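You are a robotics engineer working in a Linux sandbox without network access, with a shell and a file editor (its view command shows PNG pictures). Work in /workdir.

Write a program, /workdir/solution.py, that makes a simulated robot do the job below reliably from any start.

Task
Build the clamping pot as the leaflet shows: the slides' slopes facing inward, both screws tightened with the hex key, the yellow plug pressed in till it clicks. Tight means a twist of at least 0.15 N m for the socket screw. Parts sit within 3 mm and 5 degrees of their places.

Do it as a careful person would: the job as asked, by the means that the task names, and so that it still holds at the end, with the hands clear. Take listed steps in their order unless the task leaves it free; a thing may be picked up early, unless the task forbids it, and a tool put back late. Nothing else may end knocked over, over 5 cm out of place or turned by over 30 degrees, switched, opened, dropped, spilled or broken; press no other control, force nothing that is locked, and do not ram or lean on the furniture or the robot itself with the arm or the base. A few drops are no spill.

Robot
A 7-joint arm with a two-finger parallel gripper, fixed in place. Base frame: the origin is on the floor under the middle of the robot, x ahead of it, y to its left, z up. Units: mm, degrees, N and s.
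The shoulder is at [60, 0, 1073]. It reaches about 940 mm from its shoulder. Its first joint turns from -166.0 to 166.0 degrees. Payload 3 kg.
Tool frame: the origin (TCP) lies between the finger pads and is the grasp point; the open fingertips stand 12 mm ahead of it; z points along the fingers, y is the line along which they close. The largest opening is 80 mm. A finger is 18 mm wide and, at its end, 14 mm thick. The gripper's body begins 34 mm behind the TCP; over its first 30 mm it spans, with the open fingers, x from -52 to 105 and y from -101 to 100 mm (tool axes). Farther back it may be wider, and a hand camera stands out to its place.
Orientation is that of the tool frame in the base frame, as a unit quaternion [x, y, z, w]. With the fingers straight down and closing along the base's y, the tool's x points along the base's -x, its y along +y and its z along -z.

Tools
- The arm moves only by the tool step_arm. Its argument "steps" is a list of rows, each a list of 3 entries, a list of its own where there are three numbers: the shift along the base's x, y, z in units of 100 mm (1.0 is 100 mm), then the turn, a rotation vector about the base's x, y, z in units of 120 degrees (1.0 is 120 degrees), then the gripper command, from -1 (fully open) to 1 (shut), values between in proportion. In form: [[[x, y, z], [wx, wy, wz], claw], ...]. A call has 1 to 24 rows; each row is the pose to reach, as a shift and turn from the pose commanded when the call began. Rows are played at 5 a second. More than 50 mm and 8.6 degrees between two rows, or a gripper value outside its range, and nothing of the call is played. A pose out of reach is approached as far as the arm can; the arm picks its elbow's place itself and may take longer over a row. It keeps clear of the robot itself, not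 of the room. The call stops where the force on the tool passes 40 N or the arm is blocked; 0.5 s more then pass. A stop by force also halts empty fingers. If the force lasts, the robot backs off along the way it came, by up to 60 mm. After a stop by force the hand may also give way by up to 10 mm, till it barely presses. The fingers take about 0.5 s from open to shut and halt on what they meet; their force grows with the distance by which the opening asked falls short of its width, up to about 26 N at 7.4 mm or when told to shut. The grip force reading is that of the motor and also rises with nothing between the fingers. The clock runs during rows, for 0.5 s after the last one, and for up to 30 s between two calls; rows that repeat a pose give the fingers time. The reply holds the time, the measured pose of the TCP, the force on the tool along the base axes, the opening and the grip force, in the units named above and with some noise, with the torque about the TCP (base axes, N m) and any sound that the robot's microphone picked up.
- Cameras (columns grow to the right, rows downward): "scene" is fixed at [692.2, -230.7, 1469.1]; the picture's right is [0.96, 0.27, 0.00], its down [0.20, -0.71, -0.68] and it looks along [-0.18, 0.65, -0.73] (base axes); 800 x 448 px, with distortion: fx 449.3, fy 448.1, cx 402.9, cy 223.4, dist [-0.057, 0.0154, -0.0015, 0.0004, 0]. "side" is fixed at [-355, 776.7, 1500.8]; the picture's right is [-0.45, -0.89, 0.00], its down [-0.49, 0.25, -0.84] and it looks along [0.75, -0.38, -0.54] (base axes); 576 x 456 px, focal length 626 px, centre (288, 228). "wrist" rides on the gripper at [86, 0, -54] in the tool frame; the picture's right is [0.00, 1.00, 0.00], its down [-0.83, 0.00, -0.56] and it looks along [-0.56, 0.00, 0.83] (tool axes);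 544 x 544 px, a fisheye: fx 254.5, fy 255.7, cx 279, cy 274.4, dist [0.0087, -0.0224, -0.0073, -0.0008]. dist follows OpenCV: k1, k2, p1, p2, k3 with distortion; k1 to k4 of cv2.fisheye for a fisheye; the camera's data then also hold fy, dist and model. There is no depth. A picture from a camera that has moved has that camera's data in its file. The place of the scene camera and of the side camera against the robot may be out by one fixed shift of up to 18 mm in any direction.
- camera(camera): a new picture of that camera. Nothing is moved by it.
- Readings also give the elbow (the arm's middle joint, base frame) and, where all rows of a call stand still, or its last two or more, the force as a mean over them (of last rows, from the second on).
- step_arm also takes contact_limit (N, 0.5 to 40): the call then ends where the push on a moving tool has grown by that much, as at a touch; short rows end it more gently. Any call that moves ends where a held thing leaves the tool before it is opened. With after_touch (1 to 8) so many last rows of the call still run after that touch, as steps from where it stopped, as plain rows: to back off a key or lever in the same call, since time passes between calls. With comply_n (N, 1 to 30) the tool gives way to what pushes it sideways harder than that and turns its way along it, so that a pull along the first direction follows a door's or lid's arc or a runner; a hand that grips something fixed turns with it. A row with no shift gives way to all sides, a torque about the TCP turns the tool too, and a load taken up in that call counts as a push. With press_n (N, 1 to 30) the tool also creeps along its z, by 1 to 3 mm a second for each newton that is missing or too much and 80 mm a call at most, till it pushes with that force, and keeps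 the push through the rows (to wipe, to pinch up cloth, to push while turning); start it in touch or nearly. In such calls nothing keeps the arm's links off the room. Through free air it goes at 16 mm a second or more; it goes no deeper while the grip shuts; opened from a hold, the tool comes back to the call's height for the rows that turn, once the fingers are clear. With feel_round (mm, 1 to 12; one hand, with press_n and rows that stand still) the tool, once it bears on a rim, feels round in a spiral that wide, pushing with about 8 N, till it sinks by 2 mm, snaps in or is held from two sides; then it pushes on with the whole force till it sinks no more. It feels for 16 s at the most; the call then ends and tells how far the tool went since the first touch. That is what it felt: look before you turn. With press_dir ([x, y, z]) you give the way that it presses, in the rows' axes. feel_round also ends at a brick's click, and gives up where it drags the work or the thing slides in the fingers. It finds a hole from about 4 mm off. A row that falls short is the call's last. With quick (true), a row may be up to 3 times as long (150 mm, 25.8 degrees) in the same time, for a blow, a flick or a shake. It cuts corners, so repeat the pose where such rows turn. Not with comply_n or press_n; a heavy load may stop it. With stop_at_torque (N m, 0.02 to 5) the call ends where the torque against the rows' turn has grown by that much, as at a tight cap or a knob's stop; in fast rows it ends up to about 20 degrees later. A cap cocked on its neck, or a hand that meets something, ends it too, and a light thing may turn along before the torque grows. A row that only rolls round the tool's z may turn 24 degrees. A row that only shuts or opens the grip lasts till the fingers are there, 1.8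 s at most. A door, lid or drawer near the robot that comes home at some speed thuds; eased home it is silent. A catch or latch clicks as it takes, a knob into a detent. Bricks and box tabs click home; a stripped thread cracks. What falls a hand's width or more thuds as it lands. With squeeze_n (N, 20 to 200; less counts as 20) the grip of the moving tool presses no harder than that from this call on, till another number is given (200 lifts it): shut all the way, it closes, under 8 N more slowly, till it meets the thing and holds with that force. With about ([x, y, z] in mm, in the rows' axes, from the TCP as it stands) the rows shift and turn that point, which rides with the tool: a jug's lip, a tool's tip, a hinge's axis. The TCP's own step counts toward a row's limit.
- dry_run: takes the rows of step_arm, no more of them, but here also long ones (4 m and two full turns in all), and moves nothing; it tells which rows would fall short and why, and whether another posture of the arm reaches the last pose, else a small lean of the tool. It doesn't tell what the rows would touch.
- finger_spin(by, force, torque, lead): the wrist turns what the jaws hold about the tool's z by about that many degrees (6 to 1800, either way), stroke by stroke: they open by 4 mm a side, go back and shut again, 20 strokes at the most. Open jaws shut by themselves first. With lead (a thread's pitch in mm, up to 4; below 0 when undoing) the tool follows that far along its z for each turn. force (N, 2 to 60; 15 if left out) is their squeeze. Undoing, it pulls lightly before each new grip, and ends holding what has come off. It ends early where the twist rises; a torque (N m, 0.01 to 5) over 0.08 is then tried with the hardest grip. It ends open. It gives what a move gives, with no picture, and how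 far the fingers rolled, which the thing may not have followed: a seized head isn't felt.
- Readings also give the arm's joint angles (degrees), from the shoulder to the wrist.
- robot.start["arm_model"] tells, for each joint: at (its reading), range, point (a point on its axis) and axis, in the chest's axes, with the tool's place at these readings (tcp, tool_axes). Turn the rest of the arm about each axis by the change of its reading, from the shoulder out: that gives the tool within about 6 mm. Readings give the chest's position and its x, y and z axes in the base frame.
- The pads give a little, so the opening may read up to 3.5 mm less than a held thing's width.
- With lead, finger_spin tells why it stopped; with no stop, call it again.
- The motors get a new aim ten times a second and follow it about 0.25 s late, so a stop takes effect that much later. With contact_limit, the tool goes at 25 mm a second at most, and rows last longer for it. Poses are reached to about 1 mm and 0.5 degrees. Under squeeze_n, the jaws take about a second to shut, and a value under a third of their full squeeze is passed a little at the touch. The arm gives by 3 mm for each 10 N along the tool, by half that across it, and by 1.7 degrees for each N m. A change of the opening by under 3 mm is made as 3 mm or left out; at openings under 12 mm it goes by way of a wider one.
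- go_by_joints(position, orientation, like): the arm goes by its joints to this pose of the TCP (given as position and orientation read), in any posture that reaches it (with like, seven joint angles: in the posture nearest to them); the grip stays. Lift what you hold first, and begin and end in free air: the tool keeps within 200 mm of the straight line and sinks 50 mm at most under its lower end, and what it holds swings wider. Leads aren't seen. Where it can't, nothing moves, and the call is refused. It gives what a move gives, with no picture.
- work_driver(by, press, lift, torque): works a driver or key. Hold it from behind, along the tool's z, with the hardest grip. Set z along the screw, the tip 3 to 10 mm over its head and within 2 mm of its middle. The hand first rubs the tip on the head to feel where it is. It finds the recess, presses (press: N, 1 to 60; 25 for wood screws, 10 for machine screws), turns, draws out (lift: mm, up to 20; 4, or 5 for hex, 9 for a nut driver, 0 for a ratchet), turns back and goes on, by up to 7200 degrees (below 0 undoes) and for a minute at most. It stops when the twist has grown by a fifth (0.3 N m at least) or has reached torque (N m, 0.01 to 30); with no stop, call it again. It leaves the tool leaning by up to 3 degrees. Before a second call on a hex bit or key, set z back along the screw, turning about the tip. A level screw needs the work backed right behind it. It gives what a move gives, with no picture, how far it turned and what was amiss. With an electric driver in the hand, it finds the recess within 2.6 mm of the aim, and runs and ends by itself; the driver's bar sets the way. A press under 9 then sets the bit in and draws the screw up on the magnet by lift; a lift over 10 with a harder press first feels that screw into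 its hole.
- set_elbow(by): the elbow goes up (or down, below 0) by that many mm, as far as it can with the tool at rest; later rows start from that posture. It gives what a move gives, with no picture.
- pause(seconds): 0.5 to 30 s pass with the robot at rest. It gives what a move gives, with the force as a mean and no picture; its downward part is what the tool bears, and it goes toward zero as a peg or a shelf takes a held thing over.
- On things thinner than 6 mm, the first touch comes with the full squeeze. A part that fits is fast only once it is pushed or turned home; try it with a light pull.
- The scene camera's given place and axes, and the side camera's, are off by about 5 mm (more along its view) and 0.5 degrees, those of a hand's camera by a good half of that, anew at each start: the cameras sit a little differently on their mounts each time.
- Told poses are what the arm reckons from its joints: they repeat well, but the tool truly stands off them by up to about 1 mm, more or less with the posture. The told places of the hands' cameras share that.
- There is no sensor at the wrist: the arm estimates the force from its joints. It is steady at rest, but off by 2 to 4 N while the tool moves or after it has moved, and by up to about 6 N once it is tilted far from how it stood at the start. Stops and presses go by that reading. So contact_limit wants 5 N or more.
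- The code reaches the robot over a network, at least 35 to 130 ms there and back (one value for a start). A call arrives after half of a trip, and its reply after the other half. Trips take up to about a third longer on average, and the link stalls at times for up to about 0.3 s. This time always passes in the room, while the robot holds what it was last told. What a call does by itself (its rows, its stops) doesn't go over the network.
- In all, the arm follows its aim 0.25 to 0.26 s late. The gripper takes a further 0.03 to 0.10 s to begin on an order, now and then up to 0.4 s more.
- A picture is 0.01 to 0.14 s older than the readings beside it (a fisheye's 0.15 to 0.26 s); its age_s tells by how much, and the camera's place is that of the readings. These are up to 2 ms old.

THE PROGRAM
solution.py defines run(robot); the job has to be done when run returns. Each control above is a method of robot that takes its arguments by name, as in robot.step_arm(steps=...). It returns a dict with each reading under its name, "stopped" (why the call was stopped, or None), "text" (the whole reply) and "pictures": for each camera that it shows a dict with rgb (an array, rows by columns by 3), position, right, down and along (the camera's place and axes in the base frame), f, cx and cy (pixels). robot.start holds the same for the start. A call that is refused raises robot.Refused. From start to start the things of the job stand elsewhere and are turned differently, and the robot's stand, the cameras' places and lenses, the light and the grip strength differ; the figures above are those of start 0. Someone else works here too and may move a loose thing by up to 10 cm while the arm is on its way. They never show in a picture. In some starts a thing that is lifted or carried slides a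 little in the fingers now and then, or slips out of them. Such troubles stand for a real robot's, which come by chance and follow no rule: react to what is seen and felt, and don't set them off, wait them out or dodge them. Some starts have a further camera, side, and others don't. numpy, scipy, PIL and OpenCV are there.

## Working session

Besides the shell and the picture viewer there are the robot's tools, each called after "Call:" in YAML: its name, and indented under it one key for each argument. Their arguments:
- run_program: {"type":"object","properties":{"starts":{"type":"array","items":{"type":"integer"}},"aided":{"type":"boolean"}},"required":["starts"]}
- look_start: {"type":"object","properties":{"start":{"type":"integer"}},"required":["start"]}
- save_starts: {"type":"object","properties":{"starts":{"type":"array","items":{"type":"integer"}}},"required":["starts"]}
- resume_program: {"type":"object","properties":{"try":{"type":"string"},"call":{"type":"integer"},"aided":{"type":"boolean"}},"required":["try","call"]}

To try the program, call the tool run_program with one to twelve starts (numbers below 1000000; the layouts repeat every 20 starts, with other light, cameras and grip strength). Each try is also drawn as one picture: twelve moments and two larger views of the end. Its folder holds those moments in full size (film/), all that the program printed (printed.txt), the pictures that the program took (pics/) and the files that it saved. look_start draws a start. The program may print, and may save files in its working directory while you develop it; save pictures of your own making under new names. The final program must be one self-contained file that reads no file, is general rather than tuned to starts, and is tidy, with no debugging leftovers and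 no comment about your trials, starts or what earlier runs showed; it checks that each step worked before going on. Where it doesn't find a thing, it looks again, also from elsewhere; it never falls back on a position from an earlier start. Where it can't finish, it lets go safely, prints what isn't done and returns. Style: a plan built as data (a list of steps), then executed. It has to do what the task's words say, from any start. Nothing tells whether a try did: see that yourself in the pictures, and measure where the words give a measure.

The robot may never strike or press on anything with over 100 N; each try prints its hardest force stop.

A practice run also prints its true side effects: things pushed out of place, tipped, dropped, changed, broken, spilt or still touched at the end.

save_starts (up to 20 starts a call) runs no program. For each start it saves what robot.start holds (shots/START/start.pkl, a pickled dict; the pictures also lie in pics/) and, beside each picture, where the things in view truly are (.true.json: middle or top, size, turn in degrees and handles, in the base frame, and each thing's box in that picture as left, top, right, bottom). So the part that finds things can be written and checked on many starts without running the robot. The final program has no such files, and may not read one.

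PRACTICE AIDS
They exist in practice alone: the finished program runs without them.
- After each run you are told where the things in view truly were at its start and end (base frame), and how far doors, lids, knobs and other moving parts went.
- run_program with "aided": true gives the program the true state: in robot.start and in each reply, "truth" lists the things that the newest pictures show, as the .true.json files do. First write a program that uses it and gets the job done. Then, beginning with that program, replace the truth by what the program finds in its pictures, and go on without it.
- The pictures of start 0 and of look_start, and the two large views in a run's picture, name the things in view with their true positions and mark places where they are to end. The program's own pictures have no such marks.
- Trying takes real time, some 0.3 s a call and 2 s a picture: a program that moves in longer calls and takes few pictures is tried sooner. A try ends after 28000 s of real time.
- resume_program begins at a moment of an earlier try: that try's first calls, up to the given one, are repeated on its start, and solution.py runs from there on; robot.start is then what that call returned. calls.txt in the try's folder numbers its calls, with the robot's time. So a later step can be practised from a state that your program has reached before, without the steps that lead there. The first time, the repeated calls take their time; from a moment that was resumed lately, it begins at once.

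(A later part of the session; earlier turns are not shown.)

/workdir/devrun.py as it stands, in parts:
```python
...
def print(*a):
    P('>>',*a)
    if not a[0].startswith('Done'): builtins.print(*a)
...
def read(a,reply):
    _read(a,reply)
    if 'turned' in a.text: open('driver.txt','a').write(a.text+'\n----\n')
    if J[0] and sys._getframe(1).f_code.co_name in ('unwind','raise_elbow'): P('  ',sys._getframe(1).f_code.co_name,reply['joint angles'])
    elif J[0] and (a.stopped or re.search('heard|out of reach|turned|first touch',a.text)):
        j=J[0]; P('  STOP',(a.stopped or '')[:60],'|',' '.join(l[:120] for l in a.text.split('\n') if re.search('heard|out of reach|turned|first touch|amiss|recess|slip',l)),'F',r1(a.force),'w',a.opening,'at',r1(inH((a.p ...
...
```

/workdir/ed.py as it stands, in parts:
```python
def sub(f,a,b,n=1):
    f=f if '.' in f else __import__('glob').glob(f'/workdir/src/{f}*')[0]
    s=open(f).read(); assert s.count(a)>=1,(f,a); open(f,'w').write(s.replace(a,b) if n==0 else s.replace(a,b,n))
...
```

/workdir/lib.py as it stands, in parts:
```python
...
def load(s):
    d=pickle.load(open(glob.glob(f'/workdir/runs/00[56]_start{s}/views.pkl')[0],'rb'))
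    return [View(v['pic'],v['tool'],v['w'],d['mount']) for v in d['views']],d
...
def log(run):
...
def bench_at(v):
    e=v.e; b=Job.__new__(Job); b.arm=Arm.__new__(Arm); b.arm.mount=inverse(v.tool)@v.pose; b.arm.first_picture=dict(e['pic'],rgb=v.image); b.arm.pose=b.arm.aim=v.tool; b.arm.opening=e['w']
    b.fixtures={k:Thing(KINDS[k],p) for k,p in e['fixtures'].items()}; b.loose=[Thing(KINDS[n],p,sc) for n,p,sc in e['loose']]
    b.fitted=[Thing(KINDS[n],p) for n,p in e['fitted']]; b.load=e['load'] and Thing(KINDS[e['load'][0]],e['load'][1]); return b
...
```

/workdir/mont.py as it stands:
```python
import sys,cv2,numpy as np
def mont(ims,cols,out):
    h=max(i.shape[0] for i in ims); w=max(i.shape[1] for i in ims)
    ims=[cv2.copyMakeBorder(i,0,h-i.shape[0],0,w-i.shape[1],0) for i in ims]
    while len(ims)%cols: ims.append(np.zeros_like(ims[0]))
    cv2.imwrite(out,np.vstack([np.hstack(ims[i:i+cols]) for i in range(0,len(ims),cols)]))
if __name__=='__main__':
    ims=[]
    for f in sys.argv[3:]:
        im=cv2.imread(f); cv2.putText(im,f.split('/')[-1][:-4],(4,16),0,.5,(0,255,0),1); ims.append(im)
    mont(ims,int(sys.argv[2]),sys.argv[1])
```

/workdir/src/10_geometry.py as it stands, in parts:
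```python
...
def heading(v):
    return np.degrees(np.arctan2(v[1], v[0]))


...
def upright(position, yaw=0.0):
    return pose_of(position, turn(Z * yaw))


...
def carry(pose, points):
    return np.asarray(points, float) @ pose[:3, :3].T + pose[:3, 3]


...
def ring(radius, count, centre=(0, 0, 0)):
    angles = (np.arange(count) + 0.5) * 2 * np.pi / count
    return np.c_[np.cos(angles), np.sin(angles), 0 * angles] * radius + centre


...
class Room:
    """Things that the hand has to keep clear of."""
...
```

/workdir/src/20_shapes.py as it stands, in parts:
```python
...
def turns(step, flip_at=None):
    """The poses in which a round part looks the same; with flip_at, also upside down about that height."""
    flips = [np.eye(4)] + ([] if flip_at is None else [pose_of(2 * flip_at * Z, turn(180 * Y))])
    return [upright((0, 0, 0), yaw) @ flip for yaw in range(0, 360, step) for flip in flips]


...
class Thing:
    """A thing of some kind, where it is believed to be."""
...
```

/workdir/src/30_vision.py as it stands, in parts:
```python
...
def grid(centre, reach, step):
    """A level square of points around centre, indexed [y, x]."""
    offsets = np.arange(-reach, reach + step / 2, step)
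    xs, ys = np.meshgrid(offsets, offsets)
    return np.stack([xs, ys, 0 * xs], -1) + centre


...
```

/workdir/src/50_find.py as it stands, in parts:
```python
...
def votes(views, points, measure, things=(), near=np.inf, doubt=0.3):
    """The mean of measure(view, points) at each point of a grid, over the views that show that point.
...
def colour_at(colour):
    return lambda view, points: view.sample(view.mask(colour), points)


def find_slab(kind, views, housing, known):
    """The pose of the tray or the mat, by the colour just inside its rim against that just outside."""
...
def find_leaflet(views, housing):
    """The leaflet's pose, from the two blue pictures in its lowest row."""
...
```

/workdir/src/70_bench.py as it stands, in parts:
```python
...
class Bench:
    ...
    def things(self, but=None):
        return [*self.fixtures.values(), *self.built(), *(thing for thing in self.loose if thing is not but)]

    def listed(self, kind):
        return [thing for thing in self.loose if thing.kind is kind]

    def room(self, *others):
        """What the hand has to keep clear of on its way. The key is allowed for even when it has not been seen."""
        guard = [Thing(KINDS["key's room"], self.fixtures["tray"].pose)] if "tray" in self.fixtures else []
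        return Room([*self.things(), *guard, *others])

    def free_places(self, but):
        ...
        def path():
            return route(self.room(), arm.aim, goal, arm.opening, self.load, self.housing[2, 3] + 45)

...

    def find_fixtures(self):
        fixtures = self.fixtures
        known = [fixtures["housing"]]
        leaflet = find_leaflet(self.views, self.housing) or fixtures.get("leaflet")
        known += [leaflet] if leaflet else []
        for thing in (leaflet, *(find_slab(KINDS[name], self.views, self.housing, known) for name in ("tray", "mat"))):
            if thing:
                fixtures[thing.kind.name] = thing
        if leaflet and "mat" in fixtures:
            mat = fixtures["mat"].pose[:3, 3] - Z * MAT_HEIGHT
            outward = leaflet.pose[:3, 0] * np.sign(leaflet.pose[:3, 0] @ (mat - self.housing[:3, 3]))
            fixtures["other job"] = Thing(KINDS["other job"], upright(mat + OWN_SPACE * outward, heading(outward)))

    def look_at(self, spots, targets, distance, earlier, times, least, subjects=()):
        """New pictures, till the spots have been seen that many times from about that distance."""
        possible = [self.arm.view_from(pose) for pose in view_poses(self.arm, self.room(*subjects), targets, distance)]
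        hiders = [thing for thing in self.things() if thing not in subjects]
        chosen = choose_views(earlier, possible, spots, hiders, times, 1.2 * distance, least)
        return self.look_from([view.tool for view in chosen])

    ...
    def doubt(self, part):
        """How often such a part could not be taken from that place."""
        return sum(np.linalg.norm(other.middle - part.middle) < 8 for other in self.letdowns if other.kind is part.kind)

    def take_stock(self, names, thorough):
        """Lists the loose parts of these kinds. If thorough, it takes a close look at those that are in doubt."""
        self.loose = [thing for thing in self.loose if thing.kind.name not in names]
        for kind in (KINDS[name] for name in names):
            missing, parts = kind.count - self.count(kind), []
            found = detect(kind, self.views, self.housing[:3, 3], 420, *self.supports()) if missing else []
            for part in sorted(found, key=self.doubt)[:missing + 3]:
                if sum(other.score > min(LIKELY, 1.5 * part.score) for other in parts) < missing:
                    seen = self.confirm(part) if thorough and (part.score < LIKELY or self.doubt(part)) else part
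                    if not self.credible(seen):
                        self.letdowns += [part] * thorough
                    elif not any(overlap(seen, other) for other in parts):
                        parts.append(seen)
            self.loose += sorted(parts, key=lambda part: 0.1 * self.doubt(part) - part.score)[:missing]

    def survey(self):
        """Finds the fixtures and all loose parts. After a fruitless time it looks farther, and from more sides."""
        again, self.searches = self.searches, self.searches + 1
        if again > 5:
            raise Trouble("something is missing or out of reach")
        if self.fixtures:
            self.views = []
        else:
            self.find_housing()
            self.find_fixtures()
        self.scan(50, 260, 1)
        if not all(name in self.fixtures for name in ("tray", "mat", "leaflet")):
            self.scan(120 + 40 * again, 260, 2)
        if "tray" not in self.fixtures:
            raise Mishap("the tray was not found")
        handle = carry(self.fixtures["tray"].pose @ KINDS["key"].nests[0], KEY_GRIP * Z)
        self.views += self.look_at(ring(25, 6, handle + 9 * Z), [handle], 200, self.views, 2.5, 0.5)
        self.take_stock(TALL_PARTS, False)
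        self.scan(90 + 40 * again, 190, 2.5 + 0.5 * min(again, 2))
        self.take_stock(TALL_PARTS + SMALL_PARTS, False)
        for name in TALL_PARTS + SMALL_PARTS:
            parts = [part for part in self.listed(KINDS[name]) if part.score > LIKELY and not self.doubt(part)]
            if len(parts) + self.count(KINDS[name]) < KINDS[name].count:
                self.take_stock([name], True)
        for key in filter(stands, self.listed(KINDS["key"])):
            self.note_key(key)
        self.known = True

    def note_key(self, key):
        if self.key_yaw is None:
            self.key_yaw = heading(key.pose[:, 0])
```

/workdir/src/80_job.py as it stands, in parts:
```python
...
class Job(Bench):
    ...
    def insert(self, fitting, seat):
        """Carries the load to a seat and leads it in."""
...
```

```bash
cd /workdir && cat src/50_find.py
```

```text
# ---------------------------------------------------------------- finding the kit

def disc(radius):
    size = int(np.ceil(radius))
    kernel = (np.hypot(*np.mgrid[-size:size + 1, -size:size + 1]) <= radius).astype(np.float32)
    return kernel / kernel.sum()


def spot(image, inner, outer):
    """How much more of the image lies within inner cells of each cell than in the ring out to outer."""
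    within, all_of = (cv2.filter2D(image.astype(np.float32), -1, disc(r)) for r in (inner, outer))
    return within - (all_of * outer ** 2 - within * inner ** 2) / (outer ** 2 - inner ** 2)


def kit_guesses(views):
    """Places to look for the housing: it stands between the blue cover and the red springs."""
    points = grid(np.array([0, 0, BENCH_GUESS + 30]), 1000, 4)
    guesses = []
    for view in views:
        shown = view.within(view.project(points), 1)
        blue, red = (view.sample(view.mask(colour), points) * shown for colour in ("blue", "red"))
        round_blue = spot(blue, 16.5, 25)
        springs = cv2.filter2D(np.minimum(np.maximum(spot(red, 2.5, 6), 0), red), -1, disc(24))
        for index in peaks(round_blue, 0.4, 20)[:3]:
            apart = np.linalg.norm(points - points[index], axis=-1)
            beside = springs * (apart > 280) * (apart < 480)
            middle = points[beside >= 0.9 * beside.max()].mean(0) if beside.max() > 0.005 else points[index]
            guesses.append((round_blue[index] + min(20 * beside.max(), 0.5), (points[index] + middle) / 2))
    return [place for _, place in sorted(guesses, key=lambda guess: -guess[0])]


def ring_pairs(view, centre, reach):
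    """Poses of the things that have two green rings on a diagonal, as the housing and the cover do."""
    points = grid(centre, reach, 1.0)
    green = view.sample(view.mask("green"), points) * view.within(view.project(points))
    score = spot(green, 8.5, 14)
    rings = [(score[index], points[index]) for index in peaks(score, 0.04, 10)[:12]]
    pairs = [(min(s, t), upright((a + b) / 2, heading(b - a) - 45))
             for (s, a), (t, b) in itertools.combinations(rings, 2)
             if abs(np.linalg.norm(b - a) / np.hypot(2 * HOLE, 2 * HOLE) - 1) < 0.15]
    return [pose for _, pose in sorted(pairs, key=lambda pair: -pair[0])]


def find_housing(view, centre, reach, yaw=None):
    """The housing's pose from one view; of its two like headings, the one nearer to yaw."""
    for pose in ring_pairs(view, centre, reach):
        if view.sample(view.mask("blue"), carry(pose, ring(50, 24))).mean() < 0.2:
            if yaw is not None and abs(wrap(heading(pose[:, 0]) - yaw)) > 90:
                pose = pose @ upright((0, 0, 0), 180)
            pose, agree = fit(HOUSING, pose, [view], [5, 5, 15, 0.3, 0.3, 4], (8, 6, 4, 3, 2, 1.5))
            if agree > 0.5:
                return pose
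    return None


def votes(views, points, measure, things=(), near=np.inf, doubt=0.3):
    """The mean of measure(view, points) at each point of a grid, over the views that show that point.

    With more doubt, it takes more and nearer views to come up to that mean.
    """
    total, count = np.zeros((2, *points.shape[:2]), np.float32)
    coarse = points[1::3, 1::3]
    for view in views:
        distance = np.linalg.norm(coarse - view.eye, axis=-1)
        weight = 300 ** 2 / (distance ** 2 + 150 ** 2) * (distance < near)
        weight[weight > 0] *= view.shows(coarse[weight > 0], things, -1)
        weight = cv2.resize(weight, points.shape[1::-1])
        if weight.any():
            total[weight > 0] += weight[weight > 0] * measure(view, points[weight > 0])
            count += weight
    return total / (count + doubt)


def colour_at(colour):
    return lambda view, points: view.sample(view.mask(colour), points)


def find_slab(kind, views, housing, known):
    """The pose of the tray or the mat, by the colour just inside its rim against that just outside."""
    half, height = kind.shape.solids[0].corners[:, :2].max(0), -kind.shape.corners[:, 2].min()
    points = grid(housing[:3, 3] + Z * (height - HOUSING_HEIGHT), 520, 4)
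    seen = votes(views, points, colour_at(kind.colour), known)
    seen *= heights(known, points * (1, 1, 0)) == 0
    guesses = []
    for yaw in range(0, 180, 5):
        outside = (abs(grid(np.zeros(3), 180, 4) @ turn(Z * yaw))[..., :2] - half).max(-1)
        inner, outer = (outside > -16) & (outside <= 0), (outside > 4) & (outside < 20)
        score = cv2.filter2D(seen, -1, (inner / inner.sum() - outer / outer.sum()).astype(np.float32))
        guesses.append((score.max(), upright(points.reshape(-1, 3)[score.argmax()], yaw)))
    score, pose = max(guesses, key=lambda guess: guess[0])
    fits = [fit(kind.shape, pose @ upright((0, 0, 0), flip), views, [6, 6, 1, 0.1, 0.1, 3], (7, 5, 3, 2), known)
            for flip in (0, 180)]
    pose, agree = max(fits, key=lambda found: found[1])
    return Thing(kind, pose) if score > 0.3 and agree > 0.3 else None


def find_leaflet(views, housing):
    """The leaflet's pose, from the two blue pictures in its lowest row."""
    points = grid(housing[:3, 3] + Z * (LEAFLET_PICTURES[0][2] - HOUSING_HEIGHT), 440, 3)
    blue = votes(views, points, colour_at("blue"))
    score = spot(blue, 8, 16)
    found, span = [], np.subtract(*LEAFLET_PICTURES[::-1])
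    for first, second in itertools.permutations([points[index] for index in peaks(score, 0.15, 20)[:5]], 2):
        pose = upright(first, heading(second - first) - heading(span)) @ pose_of(-np.array(LEAFLET_PICTURES[0]))
        faces_housing = carry(inverse(pose), housing[:3, 3])[1] < 0
        if faces_housing and abs(np.linalg.norm(second - first) - np.linalg.norm(span)) < 20:
            found.append(fit(LEAFLET, pose, views, [8, 8, 0.5, 0.1, 0.1, 3], (10, 7, 4, 2)))
    pose, agree = max(found, key=lambda pair: pair[1], default=(None, 0))
    return Thing(KINDS["leaflet"], pose) if agree > 0.25 else None


def heights(things, points):
    """The height of the highest of the things over each point of a level grid at height 0; 0 where there is none."""
    tops = np.zeros(points.shape[:2])
    for thing in things:
        for solid in thing.shape.solids:
            corners = carry(thing.pose, solid.corners)
            columns, rows = (slice(*np.searchsorted(line, (ends.min(), ends.max())))
                             for line, ends in ((points[0, :, 0], corners[:, 0]), (points[:, 0, 1], corners[:, 1])))
            if tops[rows, columns].size:
                tops[rows, columns] = np.maximum(tops[rows, columns], solid.tops(thing.pose, points[rows, columns]))
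    return tops


# ---------------------------------------------------------------- finding the parts

SURE, LIKELY, POSSIBLE = 0.64, 0.45, 0.3        # how well a part matches the pictures
FLAT, LEANING = (3, 3, 0.2, 0.7, 0.7, 10), (3, 3, 3, 10, 10, 10)        # how far the pose of a part may be out


def pin_at(view, points):
    """How well the sides and the rim of a pin that stood on each of the points would match the edges in the view."""
    grey = np.log(view.smooth().mean(2) + 12)
    slopes = np.dstack([cv2.Sobel(grey, -1, 1, 0), cv2.Sobel(grey, -1, 0, 1)]) / 0.2

    def edge(pixels, outward):
        slope, outward = np.mean([sample(slopes, at) for at in pixels], axis=0), unit(outward)
        askew = slope[..., 0] * outward[..., 1] - slope[..., 1] * outward[..., 0]
        return np.clip(abs((slope * outward).sum(-1)) - abs(askew), -1, 1)

    across = unit(np.cross(points - view.eye, Z))
    foot, top = view.project(points), view.project(points + 30 * Z)
    side, back = (view.project(points + 30 * Z + way) - top for way in (across, np.cross(Z, across)))
    sides = [edge([foot + (top - foot) * share + way for share in (0.3, 0.5, 0.7, 0.85)], way)
             for way in (-3.8 * side, 3.8 * side)]
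    rim = [edge([top + way], way) for way in (x * side + y * back for x, y, _ in ring(3.6, 8))]
    return np.min(sides, axis=0) + 2 * np.mean(rim, axis=0)


def streaks(shine, step, yaw):
    """How much each cell of a level grid looks like the middle of the streak of light on a pin that lies along yaw."""
    def mean_at(ahead, aside):
        cells = abs(grid(np.zeros(3), 30, step) @ turn(Z * yaw) - (ahead, aside, 0))
        kernel = (cells[..., 0] < 5) & (cells[..., 1] < 2.5)
        return cv2.filter2D(shine, -1, (kernel / kernel.sum()).astype(np.float32))

    around = [mean_at(*offset) for offset in ((-24, 0), (24, 0), (0, -9), (0, 9))]
    return np.min([mean_at(ahead, 0) for ahead in (-9, 0, 9)], axis=0) - np.max(around, axis=0)


def pin_guesses(kind, views, points, free, step, things, square):
    """Places where a pin may stand or lie, each with its rest and heading; the likeliest of each sort first."""
    edges = votes(views, points + 22 * Z, lambda view, at: pin_at(view, at - 22 * Z), things, 280, 5)
    shine = votes(views, points + 6 * Z, colour_at("shiny"), things, 340)
    yaws = range(0, 180, 12)
    lying = np.array([streaks(shine, step, yaw) for yaw in yaws])
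    yield [(points[index], [(-Z, square)]) for index in peaks((edges + spot(edges, 1, 4)) * free, 0.4, 12 / step)]
    best = lying.argmax(0)
    yield [(points[index], [(X, yaws[best[index]])]) for index in peaks(lying.max(0) * free, 0.2, 12 / step)]


def colour_guesses(kind, views, points, free, step, things, square):
    """Places where there is a spot of the kind's colour, the likeliest first, each with all rests and headings."""
    flat = kind.resting(kind.rests[0][0])
    seen = votes(views, points + Z * carry(flat, kind.middle)[2], colour_at(kind.colour), things, 340)
    size = np.sqrt(np.prod(np.ptp(carry(flat, kind.painted.corners), axis=0)[:2])) / 2
    ways = [(down, square + yaw) for down, period in kind.rests for yaw in np.arange(0, period or 1, kind.grain)]
    score = spot(seen, size / step, (1.3 * size + 6) / step)
    yield [(points[index], ways) for index in peaks(score * free, 0.1, 0.8 * kind.radius / step)]


def guesses(kind, views, centre, reach, supports, others):
    """Groups of poses that a part of that kind may have, each with the shifts by which they may be out."""
    trays = [thing.pose for thing in supports if thing.kind.name == "tray"]
    nests, square = [tray @ nest for tray in trays for nest in kind.nests], sum(heading(tray[:, 0]) for tray in trays)
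    for place, poses in itertools.groupby(nests, key=lambda pose: tuple(pose[:2, 3].round())):
        if np.abs(place - centre[:2]).max() < reach:
            yield list(poses), np.zeros((1, 3))
    step = 4 if kind.radius > 22 else 2 if kind.colour else 1.5
    points = grid(np.r_[centre[:2], 0], reach, step)
    crowd, points[..., 2] = heights(others, points), heights(supports, points)
    search, shifts = colour_guesses if kind.colour else pin_guesses, grid(np.zeros(3), 10, 1.25).reshape(-1, 3)
    for ranking in search(kind, views, points, crowd <= points[..., 2], step, supports + others, square):
        for place, ways in ranking[:2 + min(int(reach / 40), 2 * kind.count + 2)]:
            for height in np.unique(heights(supports, grid(place * (1, 1, 0), 7, 7)).round(1)):
                yield [kind.resting(down, np.r_[place[:2], height], yaw) for down, yaw in ways], shifts


def fill(kind, poses, shifts, view, cells=40):
    """For each pose and shift, how much more of the kind's colour lies inside the outline than just outside."""
    middle = carry(poses[0], kind.middle)
    centre = view.project(middle)
    outlines = [view.project(np.array([carry(pose, solid.corners) for pose in poses])) - centre
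                for solid in kind.painted.solids]
    cell = max(abs(pixels).max() for pixels in outlines) / (cells / 2 - 4)
    kernels = np.zeros((len(poses), cells * cells), np.float32)
    for index in range(len(poses)):
        inside = np.zeros((cells, cells), np.uint8)
        for pixels in outlines:
            sixteenths = ((pixels[index] / cell + cells / 2) * 16).astype(np.int32)
            cv2.fillConvexPoly(inside, cv2.convexHull(sixteenths), 1, shift=4)
        outside = cv2.dilate(inside, np.ones((5, 5))) - inside
        kernels[index] = (inside / inside.sum() - outside / outside.sum()).ravel()
    window = (np.dstack(np.mgrid[:cells, :cells][::-1]).reshape(-1, 2) - cells / 2) * cell
    windows = np.float32(view.project(middle + shifts)) + np.float32(window[:, None])
    scores = kernels @ sample(view.mask(kind.colour), windows)
    for score, pose in zip(scores, poses) if len(kind.greens) else ():
        marks = view.project(carry(pose, kind.greens)[:, None] + shifts)
        score += (sample(view.mask("green"), marks) - sample(view.mask(kind.colour), marks) + 1).mean(0)
    return scores


def colour_steps(view, shape, colour, pose, things, reach):
    """The points of the outline that show, and how much more of the colour lies just inside each than just outside."""
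    points, pixels, _, normals = outline(view, shape, pose, things, True)
    inside, outside = (sample(view.mask(colour), pixels + side * normals) for side in (-reach, reach))
    return points, inside - outside


def contrast(paints, pose, views, things):
    """The share of the outlines of coloured shapes along which their colour ends."""
    steps = [colour_steps(view, *paint, pose, things, 2.5)[1] for view in views for paint in paints]
    return ramp(np.concatenate([[0], *steps]), 0.03, 0.3).mean()


def best_views(views, point, things, near):
    """The nearest views that show the point, from different directions."""
    chosen = []
    for view in sorted(views, key=lambda view: np.linalg.norm(view.eye - point)):
        if len(chosen) == 4 or np.linalg.norm(view.eye - point) >= near:
            break
        new_side = all(angle_between(view.eye - point, other.eye - point) > 10 for other in chosen)
        if new_side and view.shows(point + ring(3, 4), things, -1).all():
            chosen.append(view)
    return chosen


def settle(kind, pose, views, things, spread=FLAT):
    """The part that is near that pose, with a score from 0 to 1 for how well it matches the views."""
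    paints = [(kind.painted, kind.colour)] + ([(kind.shaft, "black")] if kind.shaft else [])
    if kind.colour:
        pose, agree = fit(kind.painted, pose, views, spread, (7, 4, 2.5), things, kind.colour)
    if kind.shaft and spread is LEANING:
        swung = [pose @ about(kind.middle, X * angle) for angle in np.arange(-21, 22, 1.5)]
        pose = max(swung, key=lambda pose: contrast(paints[1:], pose, views, ()))
    if kind.crisp:
        pose, agree = fit(kind.shape, pose, views, spread, (3.5, 2, 1.5), things)
    return Thing(kind, pose, agree * (contrast(paints, pose, views, things) if kind.colour else 1))


def best_of(things):
    return max(things, key=lambda thing: thing.score)


def shortlist(kind, poses, shifts, views, things, most=10):
    """Returns a score, the poses that suit the colours best, each with its best shift, and the views to go by."""
    near_top = carry(poses[0], kind.middle) + Z * 0.3 * np.ptp(kind.painted.corners @ poses[0][2, :3])
    views = best_views(views, near_top, things, 250 + 6 * kind.radius)
    if len(views) < 2 or not kind.colour:
        return float(len(views) > 1), poses[:most], views
    scores = np.mean([fill(kind, poses, shifts, view) for view in views], axis=0)
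    best, chosen = scores.max(), []
    for index in np.argsort(-scores.max(1)):
        if len(chosen) == min(most, 2 + len(poses) // 24) or scores[index].max() < best - 0.2 * abs(best):
            break
        if all(np.linalg.norm(change_between(poses[index], other)[3:]) > 1.6 * kind.grain for other in chosen):
            chosen.append(shifted(poses[index], shifts[scores[index].argmax()]))
    return best + (len(shifts) == 1), chosen, views


def overlap(thing, other):
    """Whether the two would fill the same space."""
    return any((solid.gaps(carry(inverse(a.pose), b.middle)) < 2).all()
               for a, b in ((thing, other), (other, thing)) for solid in a.shape.solids)


def stands(part):
    return part.pose[2, 2] > 0.95


def alike(thing, other, shift, angle):
    """Whether two parts of one kind lie in the same place and the same way, to within that shift and angle."""
    kind = thing.kind
    axes = [2] if len(kind.twins) > 2 else [0, 2]
    turned = min(max(angle_between((thing.pose @ twin)[:3, axis], other.pose[:3, axis]) for axis in axes)
                 for twin in kind.twins)
    return np.linalg.norm(thing.middle - other.middle) < shift and turned < angle


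def detect(kind, views, centre, reach, supports, others):
    """What may be parts of that kind within reach of the centre, the surest first."""
    found, things = [], supports + others
    lists = [shortlist(kind, *guess, views, things) for guess in guesses(kind, views, centre, reach, supports, others)]
    for promise, poses, seen_in in sorted(lists, key=lambda entry: -entry[0]):
        sure = [thing for thing in found if thing.score > SURE]
        if promise <= 0.2 or len(sure) >= kind.count:
            break
        if not any(overlap(Thing(kind, poses[0]), thing) for thing in sure):
            part = best_of(settle(kind, pose, seen_in, things) for pose in poses)
            floats = part.bottom > heights(supports, grid(part.middle * (1, 1, 0), 3, 3)).max() + 3
            found.append(replace(part, score=part.score * (0.7 if floats else 1)))
    parts = []
    for thing in sorted(found, key=lambda thing: -thing.score):
        if thing.score > 0.12 and not any(overlap(thing, other) for other in others + parts):
            parts.append(thing)
    return parts


@functools.lru_cache(maxsize=None)
def attitudes(kind):
    """Rotations that are spread evenly over the ways in which a part can lie or lean."""
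    step = np.clip(kind.grain, 12, 20)
    count, spins = int(360 ** 2 / np.pi / step ** 2), np.arange(0, 360 / len(kind.twins) - 4, step)
    axes = [level(137.5 * i) * np.sqrt(1 - z * z) + Z * z for i, z in enumerate(np.linspace(-1, 1, count))]
    rotations = [swing(Z, axis) @ turn(Z * spin) for axis in axes for spin in spins]
    downs = np.array([twin[:3, :3] @ unit(down) for down, _ in kind.rests for twin in kind.twins])
    return [rotation for rotation in rotations if (downs @ -rotation[2]).max() > 0.7]


def tumbles(part, views, things):
    """Poses near the part's place, at any height and slant, from which it is worth fitting its shape."""
    def at(middle, rotations):
        return [pose_of(middle - rotation @ kind.middle, rotation) for rotation in rotations]

    kind = part.kind
    if not kind.colour:
        tilts = [turn(unit(np.cross(part.pose[:3, 2], Z)) * tilt) @ part.pose[:3, :3] for tilt in (0, -20, 20)]
        return [pose for up in (0, 4, 8, 12) for pose in at(part.middle + up * Z, tilts)]
    rotations, near = attitudes(kind), np.array([-1, 0, 1]) * kind.radius / 10
    wide = box(*[np.linspace(-10, 10, 9)] * 2, np.linspace(-8, 20, 10)) * max(1, kind.radius / 30)
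    rough = shortlist(kind, at(part.middle, rotations[::1 + len(rotations) // 120]), wide, views, things)[1][0]
    return shortlist(kind, at(carry(rough, kind.middle), rotations), box(near, near, near), views, things)[1]


def examine(part, views, things):
    """The part as close views show it: as it was thought to lie, unless another pose suits them better."""
    def shown(thing):
        return sum(len(outline(view, kind.shape, thing.pose, things, False)[0]) for view in views) + 1

    def merit(thing):
        sunk = thing.bottom < min(part.bottom, ground) - 2
        return 0 if sunk else thing.score * np.sqrt(min(1, shown(thing) / shown(part)))

    kind, slabs = part.kind, [thing for thing in things if thing.kind.name in ("bench", "tray", "mat")]
    ground = heights(slabs, grid(part.middle * (1, 1, 0), kind.radius, kind.radius / 2)).min()
    poses = [part.pose, *(tumbles(part, views, things) if part.score < 0.55 else ())]
    rival = max((settle(kind, pose, views, things, LEANING) for pose in poses), key=merit)
    rival = settle(kind, rival.pose, views, things, LEANING)
    seldom_flat = kind.shaft and not stands(part)
    return rival if seldom_flat or merit(rival) > part.score + 0.08 and not alike(rival, part, 2, 5) else part
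```

```bash
cd /workdir && cat src/30_vision.py; ls runs/029_start134 runs/029_start134/pics | head -40; cat runs/029_start134/pics/005_wrist.json; head -30 runs/029_start134/dev.txt
```

```text
# ---------------------------------------------------------------- pictures

class View:
    """One picture with its camera. For the wrist camera, mount is the camera's pose in the tool's axes."""

    def __init__(self, picture, tool=None, opening=80.0, mount=None):
        self.image = picture["rgb"]
        self.focal = np.array([picture["f"], picture.get("fy", picture["f"])])
        self.centre = np.array([picture["cx"], picture["cy"]])
        self.fisheye = picture.get("model") == "fisheye"
        self.dist = np.array(picture.get("dist", np.zeros(5)), float)
        axes = np.array([picture["right"], picture["down"], picture["along"]], float).T
        self.told = pose_of(picture["position"], Rotation.from_matrix(axes).as_matrix())
        self.tool, self.opening = tool, opening
        self.pose = self.told if mount is None else tool @ mount

    @property
    def eye(self):
        return self.pose[:3, 3]

    def lens(self, points):
        """Pixels of points given in the camera's axes."""
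        k = self.dist
        if self.fisheye:
            radius = np.hypot(points[..., 0], points[..., 1]) + 1e-9
            angle = np.minimum(np.arctan2(radius, points[..., 2]), 1.3)
            square = angle * angle
            bent = angle * (1 + square * (k[0] + square * (k[1] + square * (k[2] + square * k[3]))))
            return points[..., :2] * (bent / radius)[..., None] * self.focal + self.centre
        x, y = np.moveaxis(points[..., :2] / np.maximum(points[..., 2:], 1e-3), -1, 0)
        r2 = x * x + y * y
        gain = 1 + np.polyval([k[4], k[1], k[0], 0], np.minimum(r2, 2))
        return np.stack([x * gain + 2 * k[2] * x * y + k[3] * (r2 + 2 * x * x),
                         y * gain + k[2] * (r2 + 2 * y * y) + 2 * k[3] * x * y], -1) * self.focal + self.centre

    def project(self, points):
        return self.lens((points - self.eye) @ self.pose[:3, :3])

    def within(self, pixels, border=8):
        size = np.array(self.image.shape[1::-1])
        inside = ((pixels > border) & (pixels < size - 1 - border)).all(-1)
        if self.fisheye:
            inside &= np.linalg.norm(pixels - self.centre, axis=-1) < size[0] / 2 - border
        return inside

    def shows(self, points, things=(), margin=1.0):
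        """Whether each point is in the picture and not behind the hand or one of the things."""
        shown = self.within(self.project(points))
        if self.tool is not None:
            back = inverse(self.tool)
            local, eye = carry(back, points), carry(back, self.eye)
            for solid in hand(self.opening).solids:
                shown &= ~solid.hides(local, eye, min(margin, 1.0))
        for thing in things:
            shown &= ~thing.shape.hides(thing.pose, points, self.eye, margin)
        return shown

    def sample(self, image, points):
        return sample(image, self.project(points))

    @functools.lru_cache(maxsize=4)
    def smooth(self):
        return cv2.GaussianBlur(self.image.astype(np.float32), (0, 0), 0.7)

    def mask(self, colour):
        """How much each pixel has of that colour, from 0 to 1. The picture's light grey parts count as white."""
        pixels = self.smooth()[::6, ::6].reshape(-1, 3)
        grey = pixels[(np.ptp(pixels, axis=1) < 0.2 * pixels.max(1)) & (pixels.min(1) > 25)]
        white = np.median(grey / grey.mean(1, keepdims=True), axis=0) * np.percentile(grey.mean(1), 65)
        return COLOURS[colour](*(plane / float(full) for plane, full in zip(cv2.split(self.smooth()), white)))


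def ramp(value, low, high):
    return np.clip((value - low) / (high - low), 0, 1)


def against_ground(light):
    """The brightness as a share of what it would be without small dark things."""
    return (light + 0.03) / (cv2.morphologyEx(light, cv2.MORPH_CLOSE, np.ones((71, 71))) + 0.03)


def above_ground(light):
    """By what share small bright things are brighter than what is around them."""
    light = cv2.GaussianBlur(light, (0, 0), 1.0)
    ground = cv2.morphologyEx(light, cv2.MORPH_OPEN, cv2.getStructuringElement(cv2.MORPH_ELLIPSE, (19, 19)))
    return (light - ground) / (light + 0.3)


COLOURS = {
    "yellow": lambda r, g, b: ramp((np.minimum(r, g) - b) / (g + 0.12), 0.24, 0.44) * ramp(g / (r + 0.01), 0.5, 0.6),
    "red": lambda r, g, b: ramp((r - np.maximum(g, b)) / (r + 0.12), 0.25, 0.45) * ramp((g - b) / (r + 0.12), 0.2, 0.1),
    "orange": lambda r, g, b: ramp((r - g) / (r + 0.12), 0.3, 0.45) * ramp((g - b) / (r + 0.12), 0.06, 0.14),
    "blue": lambda r, g, b: ramp((b - r) / (b + 0.12), 0.2, 0.45) * ramp((b - g) / (b + 0.12), 0.05, 0.2),
    "green": lambda r, g, b: ramp((g - (r + b) / 2) / (g + 0.12), 0.05, 0.25) * ramp((g - r) / (g + 0.12), 0.02, 0.12),
    "cream": lambda r, g, b: ramp((r - b) / (r + 0.12), 0.05, 0.11) * ramp((r - b) / (r + 0.12), 0.45, 0.35),
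    "dark": lambda r, g, b: ramp(np.maximum(np.maximum(r, g), b), 0.75, 0.55),
    "black": lambda r, g, b: ramp(against_ground(np.maximum(np.maximum(r, g), b)), 0.72, 0.18),
    "shiny": lambda r, g, b: ramp(above_ground(b), 0.04, 0.2) * ramp(np.minimum(r, g) / (b + 0.01), 0.6, 0.8),
}


def hand(opening):
    return hand_shape(round(2 * opening) / 2)


def sample(image, pixels):
    """The image's values at any array of pixels."""
    flat = np.clip(pixels, -9, 9999).reshape(-1, 2).astype(np.float32, copy=False)
    rows = np.pad(flat, ((0, 1024 - len(flat) % 1024), (0, 0))).reshape(-1, 1024, 2)
    values = cv2.remap(image, rows, None, cv2.INTER_LINEAR).reshape(-1, *image.shape[2:])
    return values[:len(flat)].reshape(*pixels.shape[:-1], *image.shape[2:])


def grid(centre, reach, step):
    """A level square of points around centre, indexed [y, x]."""
    offsets = np.arange(-reach, reach + step / 2, step)
    xs, ys = np.meshgrid(offsets, offsets)
    return np.stack([xs, ys, 0 * xs], -1) + centre


def peaks(score, least, spacing):
    """Indices of the local maxima above least, the highest first."""
    found = []
    tops = np.argwhere((score == ndimage.maximum_filter(score, 3)) & (score > least))
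    for index in sorted(tops, key=lambda i: -score[tuple(i)]):
        if all(np.hypot(*(index - other)) > spacing for other in found):
            found.append(index)
    return [tuple(index) for index in found]


# ---------------------------------------------------------------- fitting shapes to edges

@dataclass
class Edges:
    """Points of a shape's edges, and the lines in one picture on which they were found."""
    points: np.ndarray
    pixels: np.ndarray
    normals: np.ndarray
    weights: np.ndarray

    def misses(self, view, in_camera):
        """In pixels, for each of several poses in the camera's axes."""
        points = self.points @ in_camera[:, :3, :3].transpose(0, 2, 1) + in_camera[:, None, :3, 3]
        return ((view.lens(points) - self.pixels) * self.normals).sum(-1)

    def slopes(self, view, in_camera, changed):
        """The misses, and how they grow toward each of the slightly changed poses."""
        misses = self.misses(view, np.array([in_camera, *changed]))
        return misses[0], (misses[1:] - misses[0]).T

    def trust(self, misses, window):
        return self.weights / (1 + (misses / max(0.5, window / 4)) ** 2) ** 2


def outline(view, shape, pose, things, outline_only):
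    """The shape's edges that show in the view: their points, their pixels, and the ways along and across them."""
    points, tangents = shape.edges_from(carry(inverse(pose), view.eye), outline_only)
    shown = view.shows(carry(pose, points), things)
    points, tangents = points[shown], tangents[shown]
    pixels = view.project(carry(pose, points))
    forward = unit(view.project(carry(pose, points + 0.1 * tangents)) - pixels)
    return points, pixels, forward, forward[:, ::-1] * (-1, 1)


def find_edges(view, shape, pose, window, things=(), colour=None):
    """Looks up to window pixels to both sides of each edge of the shape for a step in the picture.

    With a colour, it looks along the outline for the place where that colour ends.
    """
    points, pixels, forward, normals = outline(view, shape, pose, things, colour is not None)
    offsets = np.arange(-window - 1.5, window + 1.6, 0.5)
    lines = pixels[:, None] + offsets[:, None] * normals[:, None]
    image = view.smooth() if colour is None else view.mask(colour)
    profile = sample(image, np.array([lines + side * forward[:, None] for side in (-1, 0, 1)])).mean(0)
    rise = profile[:, 2:] - profile[:, :-2]
    if colour is None:
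        grey = rise.mean(2, keepdims=True)
        steep = np.sqrt(grey[..., 0] ** 2 + 2 * ((rise - grey) ** 2).sum(2))
    else:
        steep = np.maximum(-25 * rise, 0)
    crest = (steep[:, 1:-1] >= steep[:, :-2]) & (steep[:, 1:-1] > steep[:, 2:])
    offsets = offsets[2:-2]
    best = np.argmax(crest * np.sqrt(steep[:, 1:-1]) * np.exp(-0.7 * (offsets / window) ** 2), axis=1)
    rows = np.arange(len(points))
    before, top, after = (steep[rows, best + i] for i in range(3))
    found = offsets[best] + 0.25 * (before - after) / np.minimum(before - 2 * top + after, -1e-6)
    weights = crest[rows, best] * ramp(top, 1.2, 5)
    return Edges(points, pixels + normals * np.clip(found, -99, 99)[:, None], normals, weights)


EDGE_NOISE = 0.7     # pixels
PROBES = 0.01 * np.eye(6)


def fit(shape, pose, views, spread, windows=(5, 3, 2, 1.5), things=(), colour=None):
    """Moves the shape onto the edges in the views. Returns its pose and the share of edges that agree.

    spread tells how far the pose may be out, along and about the base's axes.
    """
    stiffness = np.diag(1 / np.square(spread))
    guess, agree = pose, []
    corners = carry(pose, np.vstack([shape.corners, shape.points, *(spots[::3] for _, spots, _, _ in shape.outlines)]))
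    hiders = [[thing for thing in things if thing.shape.hides(thing.pose, corners, view.eye, 4).any()]
              for view in views]
    for window in windows:
        found = [(view, find_edges(view, shape, pose, window, near, colour)) for view, near in zip(views, hiders)]
        for _ in range(3):
            matrix, pull, agree = stiffness.copy(), stiffness @ change_between(pose, guess), []
            changed = [nudged(pose, probe) for probe in PROBES]
            for view, edges in found:
                back = inverse(view.pose)
                misses, slopes = edges.slopes(view, back @ pose, [back @ other for other in changed])
                weighted = slopes.T * edges.trust(misses, window) / (0.01 * EDGE_NOISE ** 2)
                matrix += weighted @ slopes / 0.01
                pull -= weighted @ misses
                agree.append(edges.weights * np.exp(-0.5 * (misses / 0.8) ** 2))
            pose = nudged(pose, np.linalg.solve(matrix, pull))
    return pose, sum(map(np.sum, agree)) / max(sum(map(len, agree)), 12)


def calibrate(views, sightings, mount):
    """Finds the wrist camera's true mount together with the housing's pose, from views all round it.

    sightings holds the housing's pose as each view alone gives it. Every view may also be a little
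    out by itself, as the arm's reckoning is.
    """
    housing = upright(sightings[0][:3, 3], heading(sightings[0][:, 0]))
    spread = np.r_[5, 5, 5, 0.5, 0.5, 0.5, 20, 20, 20, 0.02, 0.02, 20, np.tile([0.3] * 3 + [0.06] * 3, len(views))]
    state = np.zeros(len(spread))

    def in_camera(view, own):
        return inverse(nudged(view.tool @ nudged(mount, own[:6]), own[12:])) @ nudged(housing, own[6:12])

    found = [find_edges(view, HOUSING, sighting, 1.5) for view, sighting in zip(views, sightings)]
    for window in (200, 100, 20, 8, 4, 2, 2, 2):
        matrix, pull = np.diag(1 / spread ** 2), -state / spread ** 2
        for i, (view, edges) in enumerate(zip(views, found)):
            slot = np.r_[:12, 12 + 6 * i:18 + 6 * i]
            changed = [in_camera(view, state[slot] + probe) for probe in 0.01 * np.eye(18)]
            misses, slopes = edges.slopes(view, in_camera(view, state[slot]), changed)
            weighted = slopes.T * edges.trust(misses, window) / (0.01 * EDGE_NOISE ** 2)
            matrix[np.ix_(slot, slot)] += weighted @ slopes / 0.01
            pull[slot] -= weighted @ misses
        state += np.linalg.solve(matrix, pull)
    return nudged(mount, state[:6]), nudged(housing, state[6:12])
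runs/029_start134:
dev.txt
driver.txt
pics
printed.txt
solution.py

runs/029_start134/pics:
000_scene.json
000_scene.png
000_side.json
000_side.png
000_wrist.json
000_wrist.png
002_wrist.json
002_wrist.png
005_wrist.json
005_wrist.png
007_wrist.json
007_wrist.png
010_wrist.json
010_wrist.png
012_wrist.json
012_wrist.png
015_wrist.json
015_wrist.png
017_wrist.json
017_wrist.png
022_wrist.json
022_wrist.png
027_wrist.json
027_wrist.png
031_wrist.json
031_wrist.png
035_wrist.json
035_wrist.png
038_wrist.json
038_wrist.png
042_wrist.json
042_wrist.png
{"position": [499.1, 291.2, 920.1], "right": [-0.5547, 0.832, -0.001], "down": [0.6907, 0.4611, 0.5572], "along": [0.4641, 0.3084, -0.8304], "f": 254.5, "cx": 279.0, "cy": 274.4, "fy": 255.7, "dist": [0.0087, -0.0224, -0.0073, -0.0008], "model": "fisheye", "age_s": 0.191}[114 c76 #27]    examine: other pose 0.09>0.00 [21.8, -24.6, 6.5] lean 102
[114 c76 #27] confirm key [712.8, 77.7, 837.0] 0 0.09 [21.2, -24.7, 6.5] lean 102 None
[132 c88 #31] confirm plug [679.6, 36.8, 766.2] 0 0.00 [0.0, 0.0, 0.0] lean 1 [39.4, -35.8, -0.2]
[132 c88 #31] survey 6 cov0:72 bus0:60 sli0:81 sli3:79 sli0:76 sli3:74 spr0:75 spr0:75 spr0:70 spr0:69 scr2:46 scr2:46 pin0:51 pin0:50
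[132 c88 #31] >> Done: find the parts.
[144 c97 #34] confirm bush [663.5, 166.5, 779.7] 0 0.59 [13.4, -38.9, -0.2] lean 1 [0.1, 0.4, -0.5]
[144 c98 #34] move -0/-0 -> -0/-0 w 30 42.0 cost 0.5  ways 1
[153 c102 #35]    close_on bush 0.54 [-1.0, 0.7, -0.0] [0.0, 0.0, 0.0] False
[156 c103 #35]   STOP stopped in row 11: the force on the tool changed by as much  |  F [0.1, 0.8, 1.2] w 42.2 at [-168.2, -174.2, 32.4]
[157 c104 #35] >> Mishap: the fingers met something beside the bush.
[158 c105 #35] >> Done: free the hand.
[166 c112 #37] confirm bush [676.9, 127.6, 779.5] 0 0.46 [-0.2, 0.7, 0.2] lean 2 [0.2, -0.3, -0.7]
[166 c113 #37] move -1/-2 -> -0/-0 w 30 42.0 cost 0.7  ways 1
[175 c117 #38]    close_on bush 0.49 [-0.4, -0.1, -0.0] [-0.0, -0.0, -0.0] False
[181 c119 #38]   closed to 29.6
[181 c119 #38] took w 29.6 29.6 [-0.1, 0.0, 0.0]
[186 c123 #38]   held bush true-believed(tool) [0.3, -0.5, -0.3] tilt 1 180 w 29.6
[186 c123 #39]    see 0.83 [-0.1, -0.0, 0.0, 0.0, 0.0, -0.1]
[190 c125 #39] let go at [0.4, -0.3, 18.4] F [0.2, 1.2, 0.3] w 29.6
[204 c137 #42]    fit_part bush 0.58 [-0.1, 0.1, 1.3] [3.0, -1.0, -1.0] ('true', [-0.0, -0.1, 0.2], 0)
[204 c137 #42] >> Done: put the bush into the bore.
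[212 c146 #45] confirm slide [406.9, 493.2, 759.9] 0 0.74 [0.1, 0.3, 0.5] lean 1 [-0.0, 0.5, -0.4]
[212 c147 #45] move 1/0 -> -0/-0 w 16 28.0 cost 1.1  ways 1
[221 c151 #46]    close_on slide 0.68 [0.5, -0.5, 0.0] [-0.0, 0.0, 0.0] False
[227 c153 #46]   closed to 15.2
[227 c153 #46] took w 15.2 15.2 [0.3, 0.0, 0.0]
[232 c157 #46]   held slide true-believed(tool) [-1.2, 0.3, 0.2] tilt 1 0 w 15.2
[232 c157 #47]    see 0.71 [-0.1, -0.1, 0.4, -0.0, 0.0, -0.0]
[237 c161 #47] let go at [-26.7, -0.2, 2.3] F [-3.1, -3.2, 2.6] w 15.2
[251 c173 #50]    fit_part slide 0.76 [0.0, 0.6, 0.8] [2.0, -1.0, 1.0] ('true', [0.2, -0.2, 0.2], 0)
```

```bash
cd /workdir && cat > /tmp/flip.py <<'E'
exec(open('/workdir/lib.py').read())
for f in sorted(glob.glob('runs/02[2478]_*/log.pkl')):
    d=pickle.load(open(f,'rb'))['views']
    T=[(i,e['fixtures']['tray'],e['tag']) for i,e in enumerate(d) if 'tray' in e['fixtures']]
    if not T: continue
    # reference: tray at first choose
    ref=[t for i,t,tag in T if 'choose' in tag][0]
    i0=[i for i,t,tag in T if 'choose' in tag][0]
    out=[];last=None
    for i,t,tag in T:
        g=np.linalg.norm(carry(t,(*KEY_HOLDER,0))-carry(ref,(*KEY_HOLDER,0)))
        if last is None or abs(g-last)>1.5: out.append(f'{i}:{g:.0f}')
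        last=g
    print(f.split('/')[1],i0,' '.join(out))
E
python3 /tmp/flip.py
```

```text
022_start76 24 7:1
022_start77 23 7:7 10:1
022_start78 20 7:8 10:0
022_start79 21 7:160 9:1
022_start80 20 7:1
022_start81 21 7:1
022_start82 23 14:0
022_start83 21 7:0
022_start84 18 7:9 9:0
022_start85 21 7:10 10:0
022_start86 22 7:8 11:1
022_start87 24 7:162 10:0
024_start107 22 7:1
024_start110 21 7:7 10:1 168:9 183:1 224:6 246:1 256:155 282:2
024_start118 20 7:8 10:0
024_start88 31 7:8 9:1 107:2
024_start89 22 7:1
024_start90 21 9:10 21:0
024_start91 25 14:1
024_start92 21 7:159 10:0
024_start93 21 7:9 10:0
024_start94 61 8:158 43:2 61:0
024_start95 21 7:9 10:0
024_start98 20 8:3 20:0
027_start100 41 7:1
027_start101 19 8:8 19:0
027_start102 20 7:8 10:0
027_start103 20 7:8 9:0
027_start104 18 7:9 9:0
027_start105 20 7:162 10:0
027_start106 23 7:9 11:0
027_start108 23 12:0
027_start109 22 13:0
027_start96 23 7:9 10:0
027_start97 21 7:159 10:0
027_start99 20 7:159 9:0
028_start111 25 14:0
028_start112 20 7:8 10:0
028_start113 26 15:0
028_start114 25 14:154 25:0
028_start115 23 12:0
028_start116 24 7:1
028_start117 23 13:0
028_start119 21 7:157 10:0
028_start120 20 7:0
028_start121 19 7:0
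028_start122 23 7:8 10:0
028_start129 20 7:1
```

```bash
cd /workdir && cat ed.py && cat > /tmp/e1.py <<'E'
import sys; sys.path.insert(0,'/workdir')
from ed import *
sub('50','''def find_slab(kind, views, housing, known):
    """The pose of the tray or the mat, by the colour just inside its rim against that just outside."""
''','''def find_slab(kind, views, housing, known, favour):
    """The tray or the mat, by the colour just inside its rim against that just outside.

    favour tells of a pose how much else speaks for it, as against the one that is turned end for end.
    """
''')
sub('50','''    pose, agree = max(fits, key=lambda found: found[1])
    return Thing(kind, pose) if score''','''    pose, agree = max(fits, key=lambda found: found[1] + favour(found[0]))
    return Thing(kind, pose) if score''')
sub('70','''    def room(self, *others):
        """What the hand has to keep clear of on its way. The key is allowed for even when it has not been seen."""
        guard = [Thing(KINDS["key's room"], self.fixtures["tray"].pose)] if "tray" in self.fixtures else []
        return Room([*self.things(), *guard, *others])
''','''    def key_rooms(self):
        """Where the key's handle may be. Till it has been seen, that is over either end of the tray."""
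        twins = turns(180)[:2 if self.key_yaw is None else 1] if "tray" in self.fixtures else []
        return [Thing(KINDS["key's room"], self.fixtures["tray"].pose @ twin) for twin in twins]

    def room(self, *others):
        """What the hand has to keep clear of on its way."""
        return Room([*self.things(), *self.key_rooms(), *others])
''')
sub('70','''    def find_fixtures(self):
        fixtures = self.fixtures
        known = [fixtures["housing"]]
        leaflet = find_leaflet(self.views, self.housing) or fixtures.get("leaflet")
        known += [leaflet] if leaflet else []
        for thing in (leaflet, *(find_slab(KINDS[name], self.views, self.housing, known) for name in ("tray", "mat"))):
            if thing:
''','''    def favour(self, tray):
        """How much speaks for a tray pose: the orange handle over its holder at first, and later how it lay before."""
        if self.key_yaw is not None:
            return tray[:3, 0] @ self.fixtures["tray"].pose[:3, 0]
        handle = grid(Thing(KINDS["key's room"], tray).middle, 32, 4)
        return 2 * votes(self.views, handle, colour_at("orange")).mean()

    def find_fixtures(self):
        fixtures = self.fixtures
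        known = [fixtures["housing"]]
        leaflet = find_leaflet(self.views, self.housing) or fixtures.get("leaflet")
        known += [leaflet] if leaflet else []
        slabs = [find_slab(KINDS[name], self.views, self.housing, known, self.favour) for name in ("tray", "mat")]
        for thing in (leaflet, *slabs):
            if thing:
''')
sub('70','''        handle = carry(self.fixtures["tray"].pose @ KINDS["key"].nests[0], KEY_GRIP * Z)
        self.views += self.look_at(ring(25, 6, handle + 9 * Z), [handle], 200, self.views, 2.5, 0.5)
        self.take_stock(TALL_PARTS, False)
''','''        for handle in [room.middle for room in self.key_rooms()]:
            self.views += self.look_at(ring(25, 6, handle + 14 * Z), [handle], 200, self.views, 2.5, 0.5)
        self.find_fixtures()
        self.take_stock(TALL_PARTS, False)
''')
sub('70','''        for key in filter(stands, self.listed(KINDS["key"])):
            self.note_key(key)
        self.known = True

    def note_key(self, key):
        if self.key_yaw is None:
            self.key_yaw = heading(key.pose[:, 0])
''','''        self.known = True
''')
sub('70','''            self.loose += sorted(parts, key=lambda part: 0.1 * self.doubt(part) - part.score)[:missing]
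''','''            self.loose += sorted(parts, key=lambda part: 0.1 * self.doubt(part) - part.score)[:missing]
        for key in filter(stands, self.listed(KINDS["key"])):
            self.note_key(key)

    def note_key(self, key):
        if self.key_yaw is None:
            self.key_yaw = heading(key.pose[:, 0])
''')
E
python3 /tmp/e1.py
cat > /tmp/flip2.py <<'E'
exec(open('/workdir/lib.py').read())
for run in ['022_start79','022_start87','024_start92','024_start94','027_start105','027_start97','027_start99','028_start114','028_start119','028_start111','028_start120','028_start113']:
    V=log(run); d=V.raw
    i0=[i for i,e in enumerate(d) if 'choose' in e['tag']][0]; ref=d[i0]['fixtures']['tray']
    first=[i for i,e in enumerate(d) if 'tray' in e['fixtures']][0]
    cal=[i for i,e in enumerate(d) if 'calibrate' in e['tag']]
    out=[]
    for n in sorted({cal[-1]+1,first,first+3}):
        b=bench_at(V[n]); b.fixtures={k:b.fixtures[k] for k in('bench','housing')}; b.key_yaw=None; b.views=V[cal[0]:n]
        b.find_fixtures()
        if 'tray' in b.fixtures:
            t=b.fixtures['tray'].pose
            out.append(f"{n}: off {np.linalg.norm(carry(t,(*KEY_HOLDER,0))-carry(ref,(*KEY_HOLDER,0))):.0f} fav {b.favour(t):.2f}/{b.favour(t@upright((0,0,0),180)):.2f}")
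        else: out.append(f'{n}: none')
    ky=[(i,round(heading(p[:,0])%180),round(s,2)) for i,e in enumerate(d[:i0+1]) for n,p,s in e['loose'] if n=='key']
    print(run,' | '.join(out),ky[:1],ky[-1:])
E
python3 /tmp/flip2.py
```

```text
def sub(f,a,b,n=1):
    f=f if '.' in f else __import__('glob').glob(f'/workdir/src/{f}*')[0]
    s=open(f).read(); assert s.count(a)>=1,(f,a); open(f,'w').write(s.replace(a,b) if n==0 else s.replace(a,b,n))
def cut(f,a,b,new):
    f=f if '.' in f else __import__('glob').glob(f'/workdir/src/{f}*')[0]
    s=open(f).read(); i=s.index(a); j=s.index(b,i) if b else len(s); open(f,'w').write(s[:i]+new+s[j:])
022_start79 7: off 9 fav 0.39/0.00 | 10: off 1 fav 0.77/0.00 [(9, 44, np.float64(0.76))] [(21, 45, np.float64(0.55))]
022_start87 7: off 162 fav 0.00/0.00 | 10: off 0 fav 0.58/0.00 [(10, 45, np.float64(0.78))] [(24, 45, np.float64(0.72))]
024_start92 7: off 8 fav 0.35/0.00 | 10: off 0 fav 0.78/0.00 [(10, 45, np.float64(0.7))] [(21, 45, np.float64(0.73))]
024_start94 7: none | 8: off 74 fav 0.11/0.00 | 11: off 62 fav 0.87/0.00 [(43, 74, np.float64(0.65))] [(61, 73, np.float64(0.5))]
027_start105 7: off 162 fav 0.00/0.00 | 10: off 0 fav 0.86/0.00 [(10, 45, np.float64(0.61))] [(20, 45, np.float64(0.65))]
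027_start97 7: off 8 fav 0.51/0.00 | 10: off 0 fav 0.74/0.00 [(21, 45, np.float64(0.78))] [(21, 45, np.float64(0.78))]
027_start99 7: off 8 fav 0.33/0.00 | 10: off 0 fav 0.78/0.00 [(9, 45, np.float64(0.83))] [(20, 45, np.float64(0.7))]
028_start114 7: none | 14: off 8 fav 0.16/0.00 | 17: off 0 fav 0.73/0.00 [] []
028_start119 7: none | 10: off 0 fav 0.91/0.00 [(10, 44, np.float64(0.77))] [(21, 44, np.float64(0.51))]
028_start111 7: none | 14: off 0 fav 0.71/0.00 | 17: off 0 fav 0.69/0.00 [(25, 42, np.float64(0.77))] [(25, 42, np.float64(0.77))]
028_start120 7: off 0 fav 0.00/0.00 | 10: off 0 fav 0.65/0.00 [(10, 45, np.float64(0.73))] [(20, 45, np.float64(0.63))]
028_start113 7: none | 15: off 0 fav 0.74/0.00 | 18: off 0 fav 0.70/0.00 [(26, 44, np.float64(0.66))] [(26, 44, np.float64(0.66))]
```

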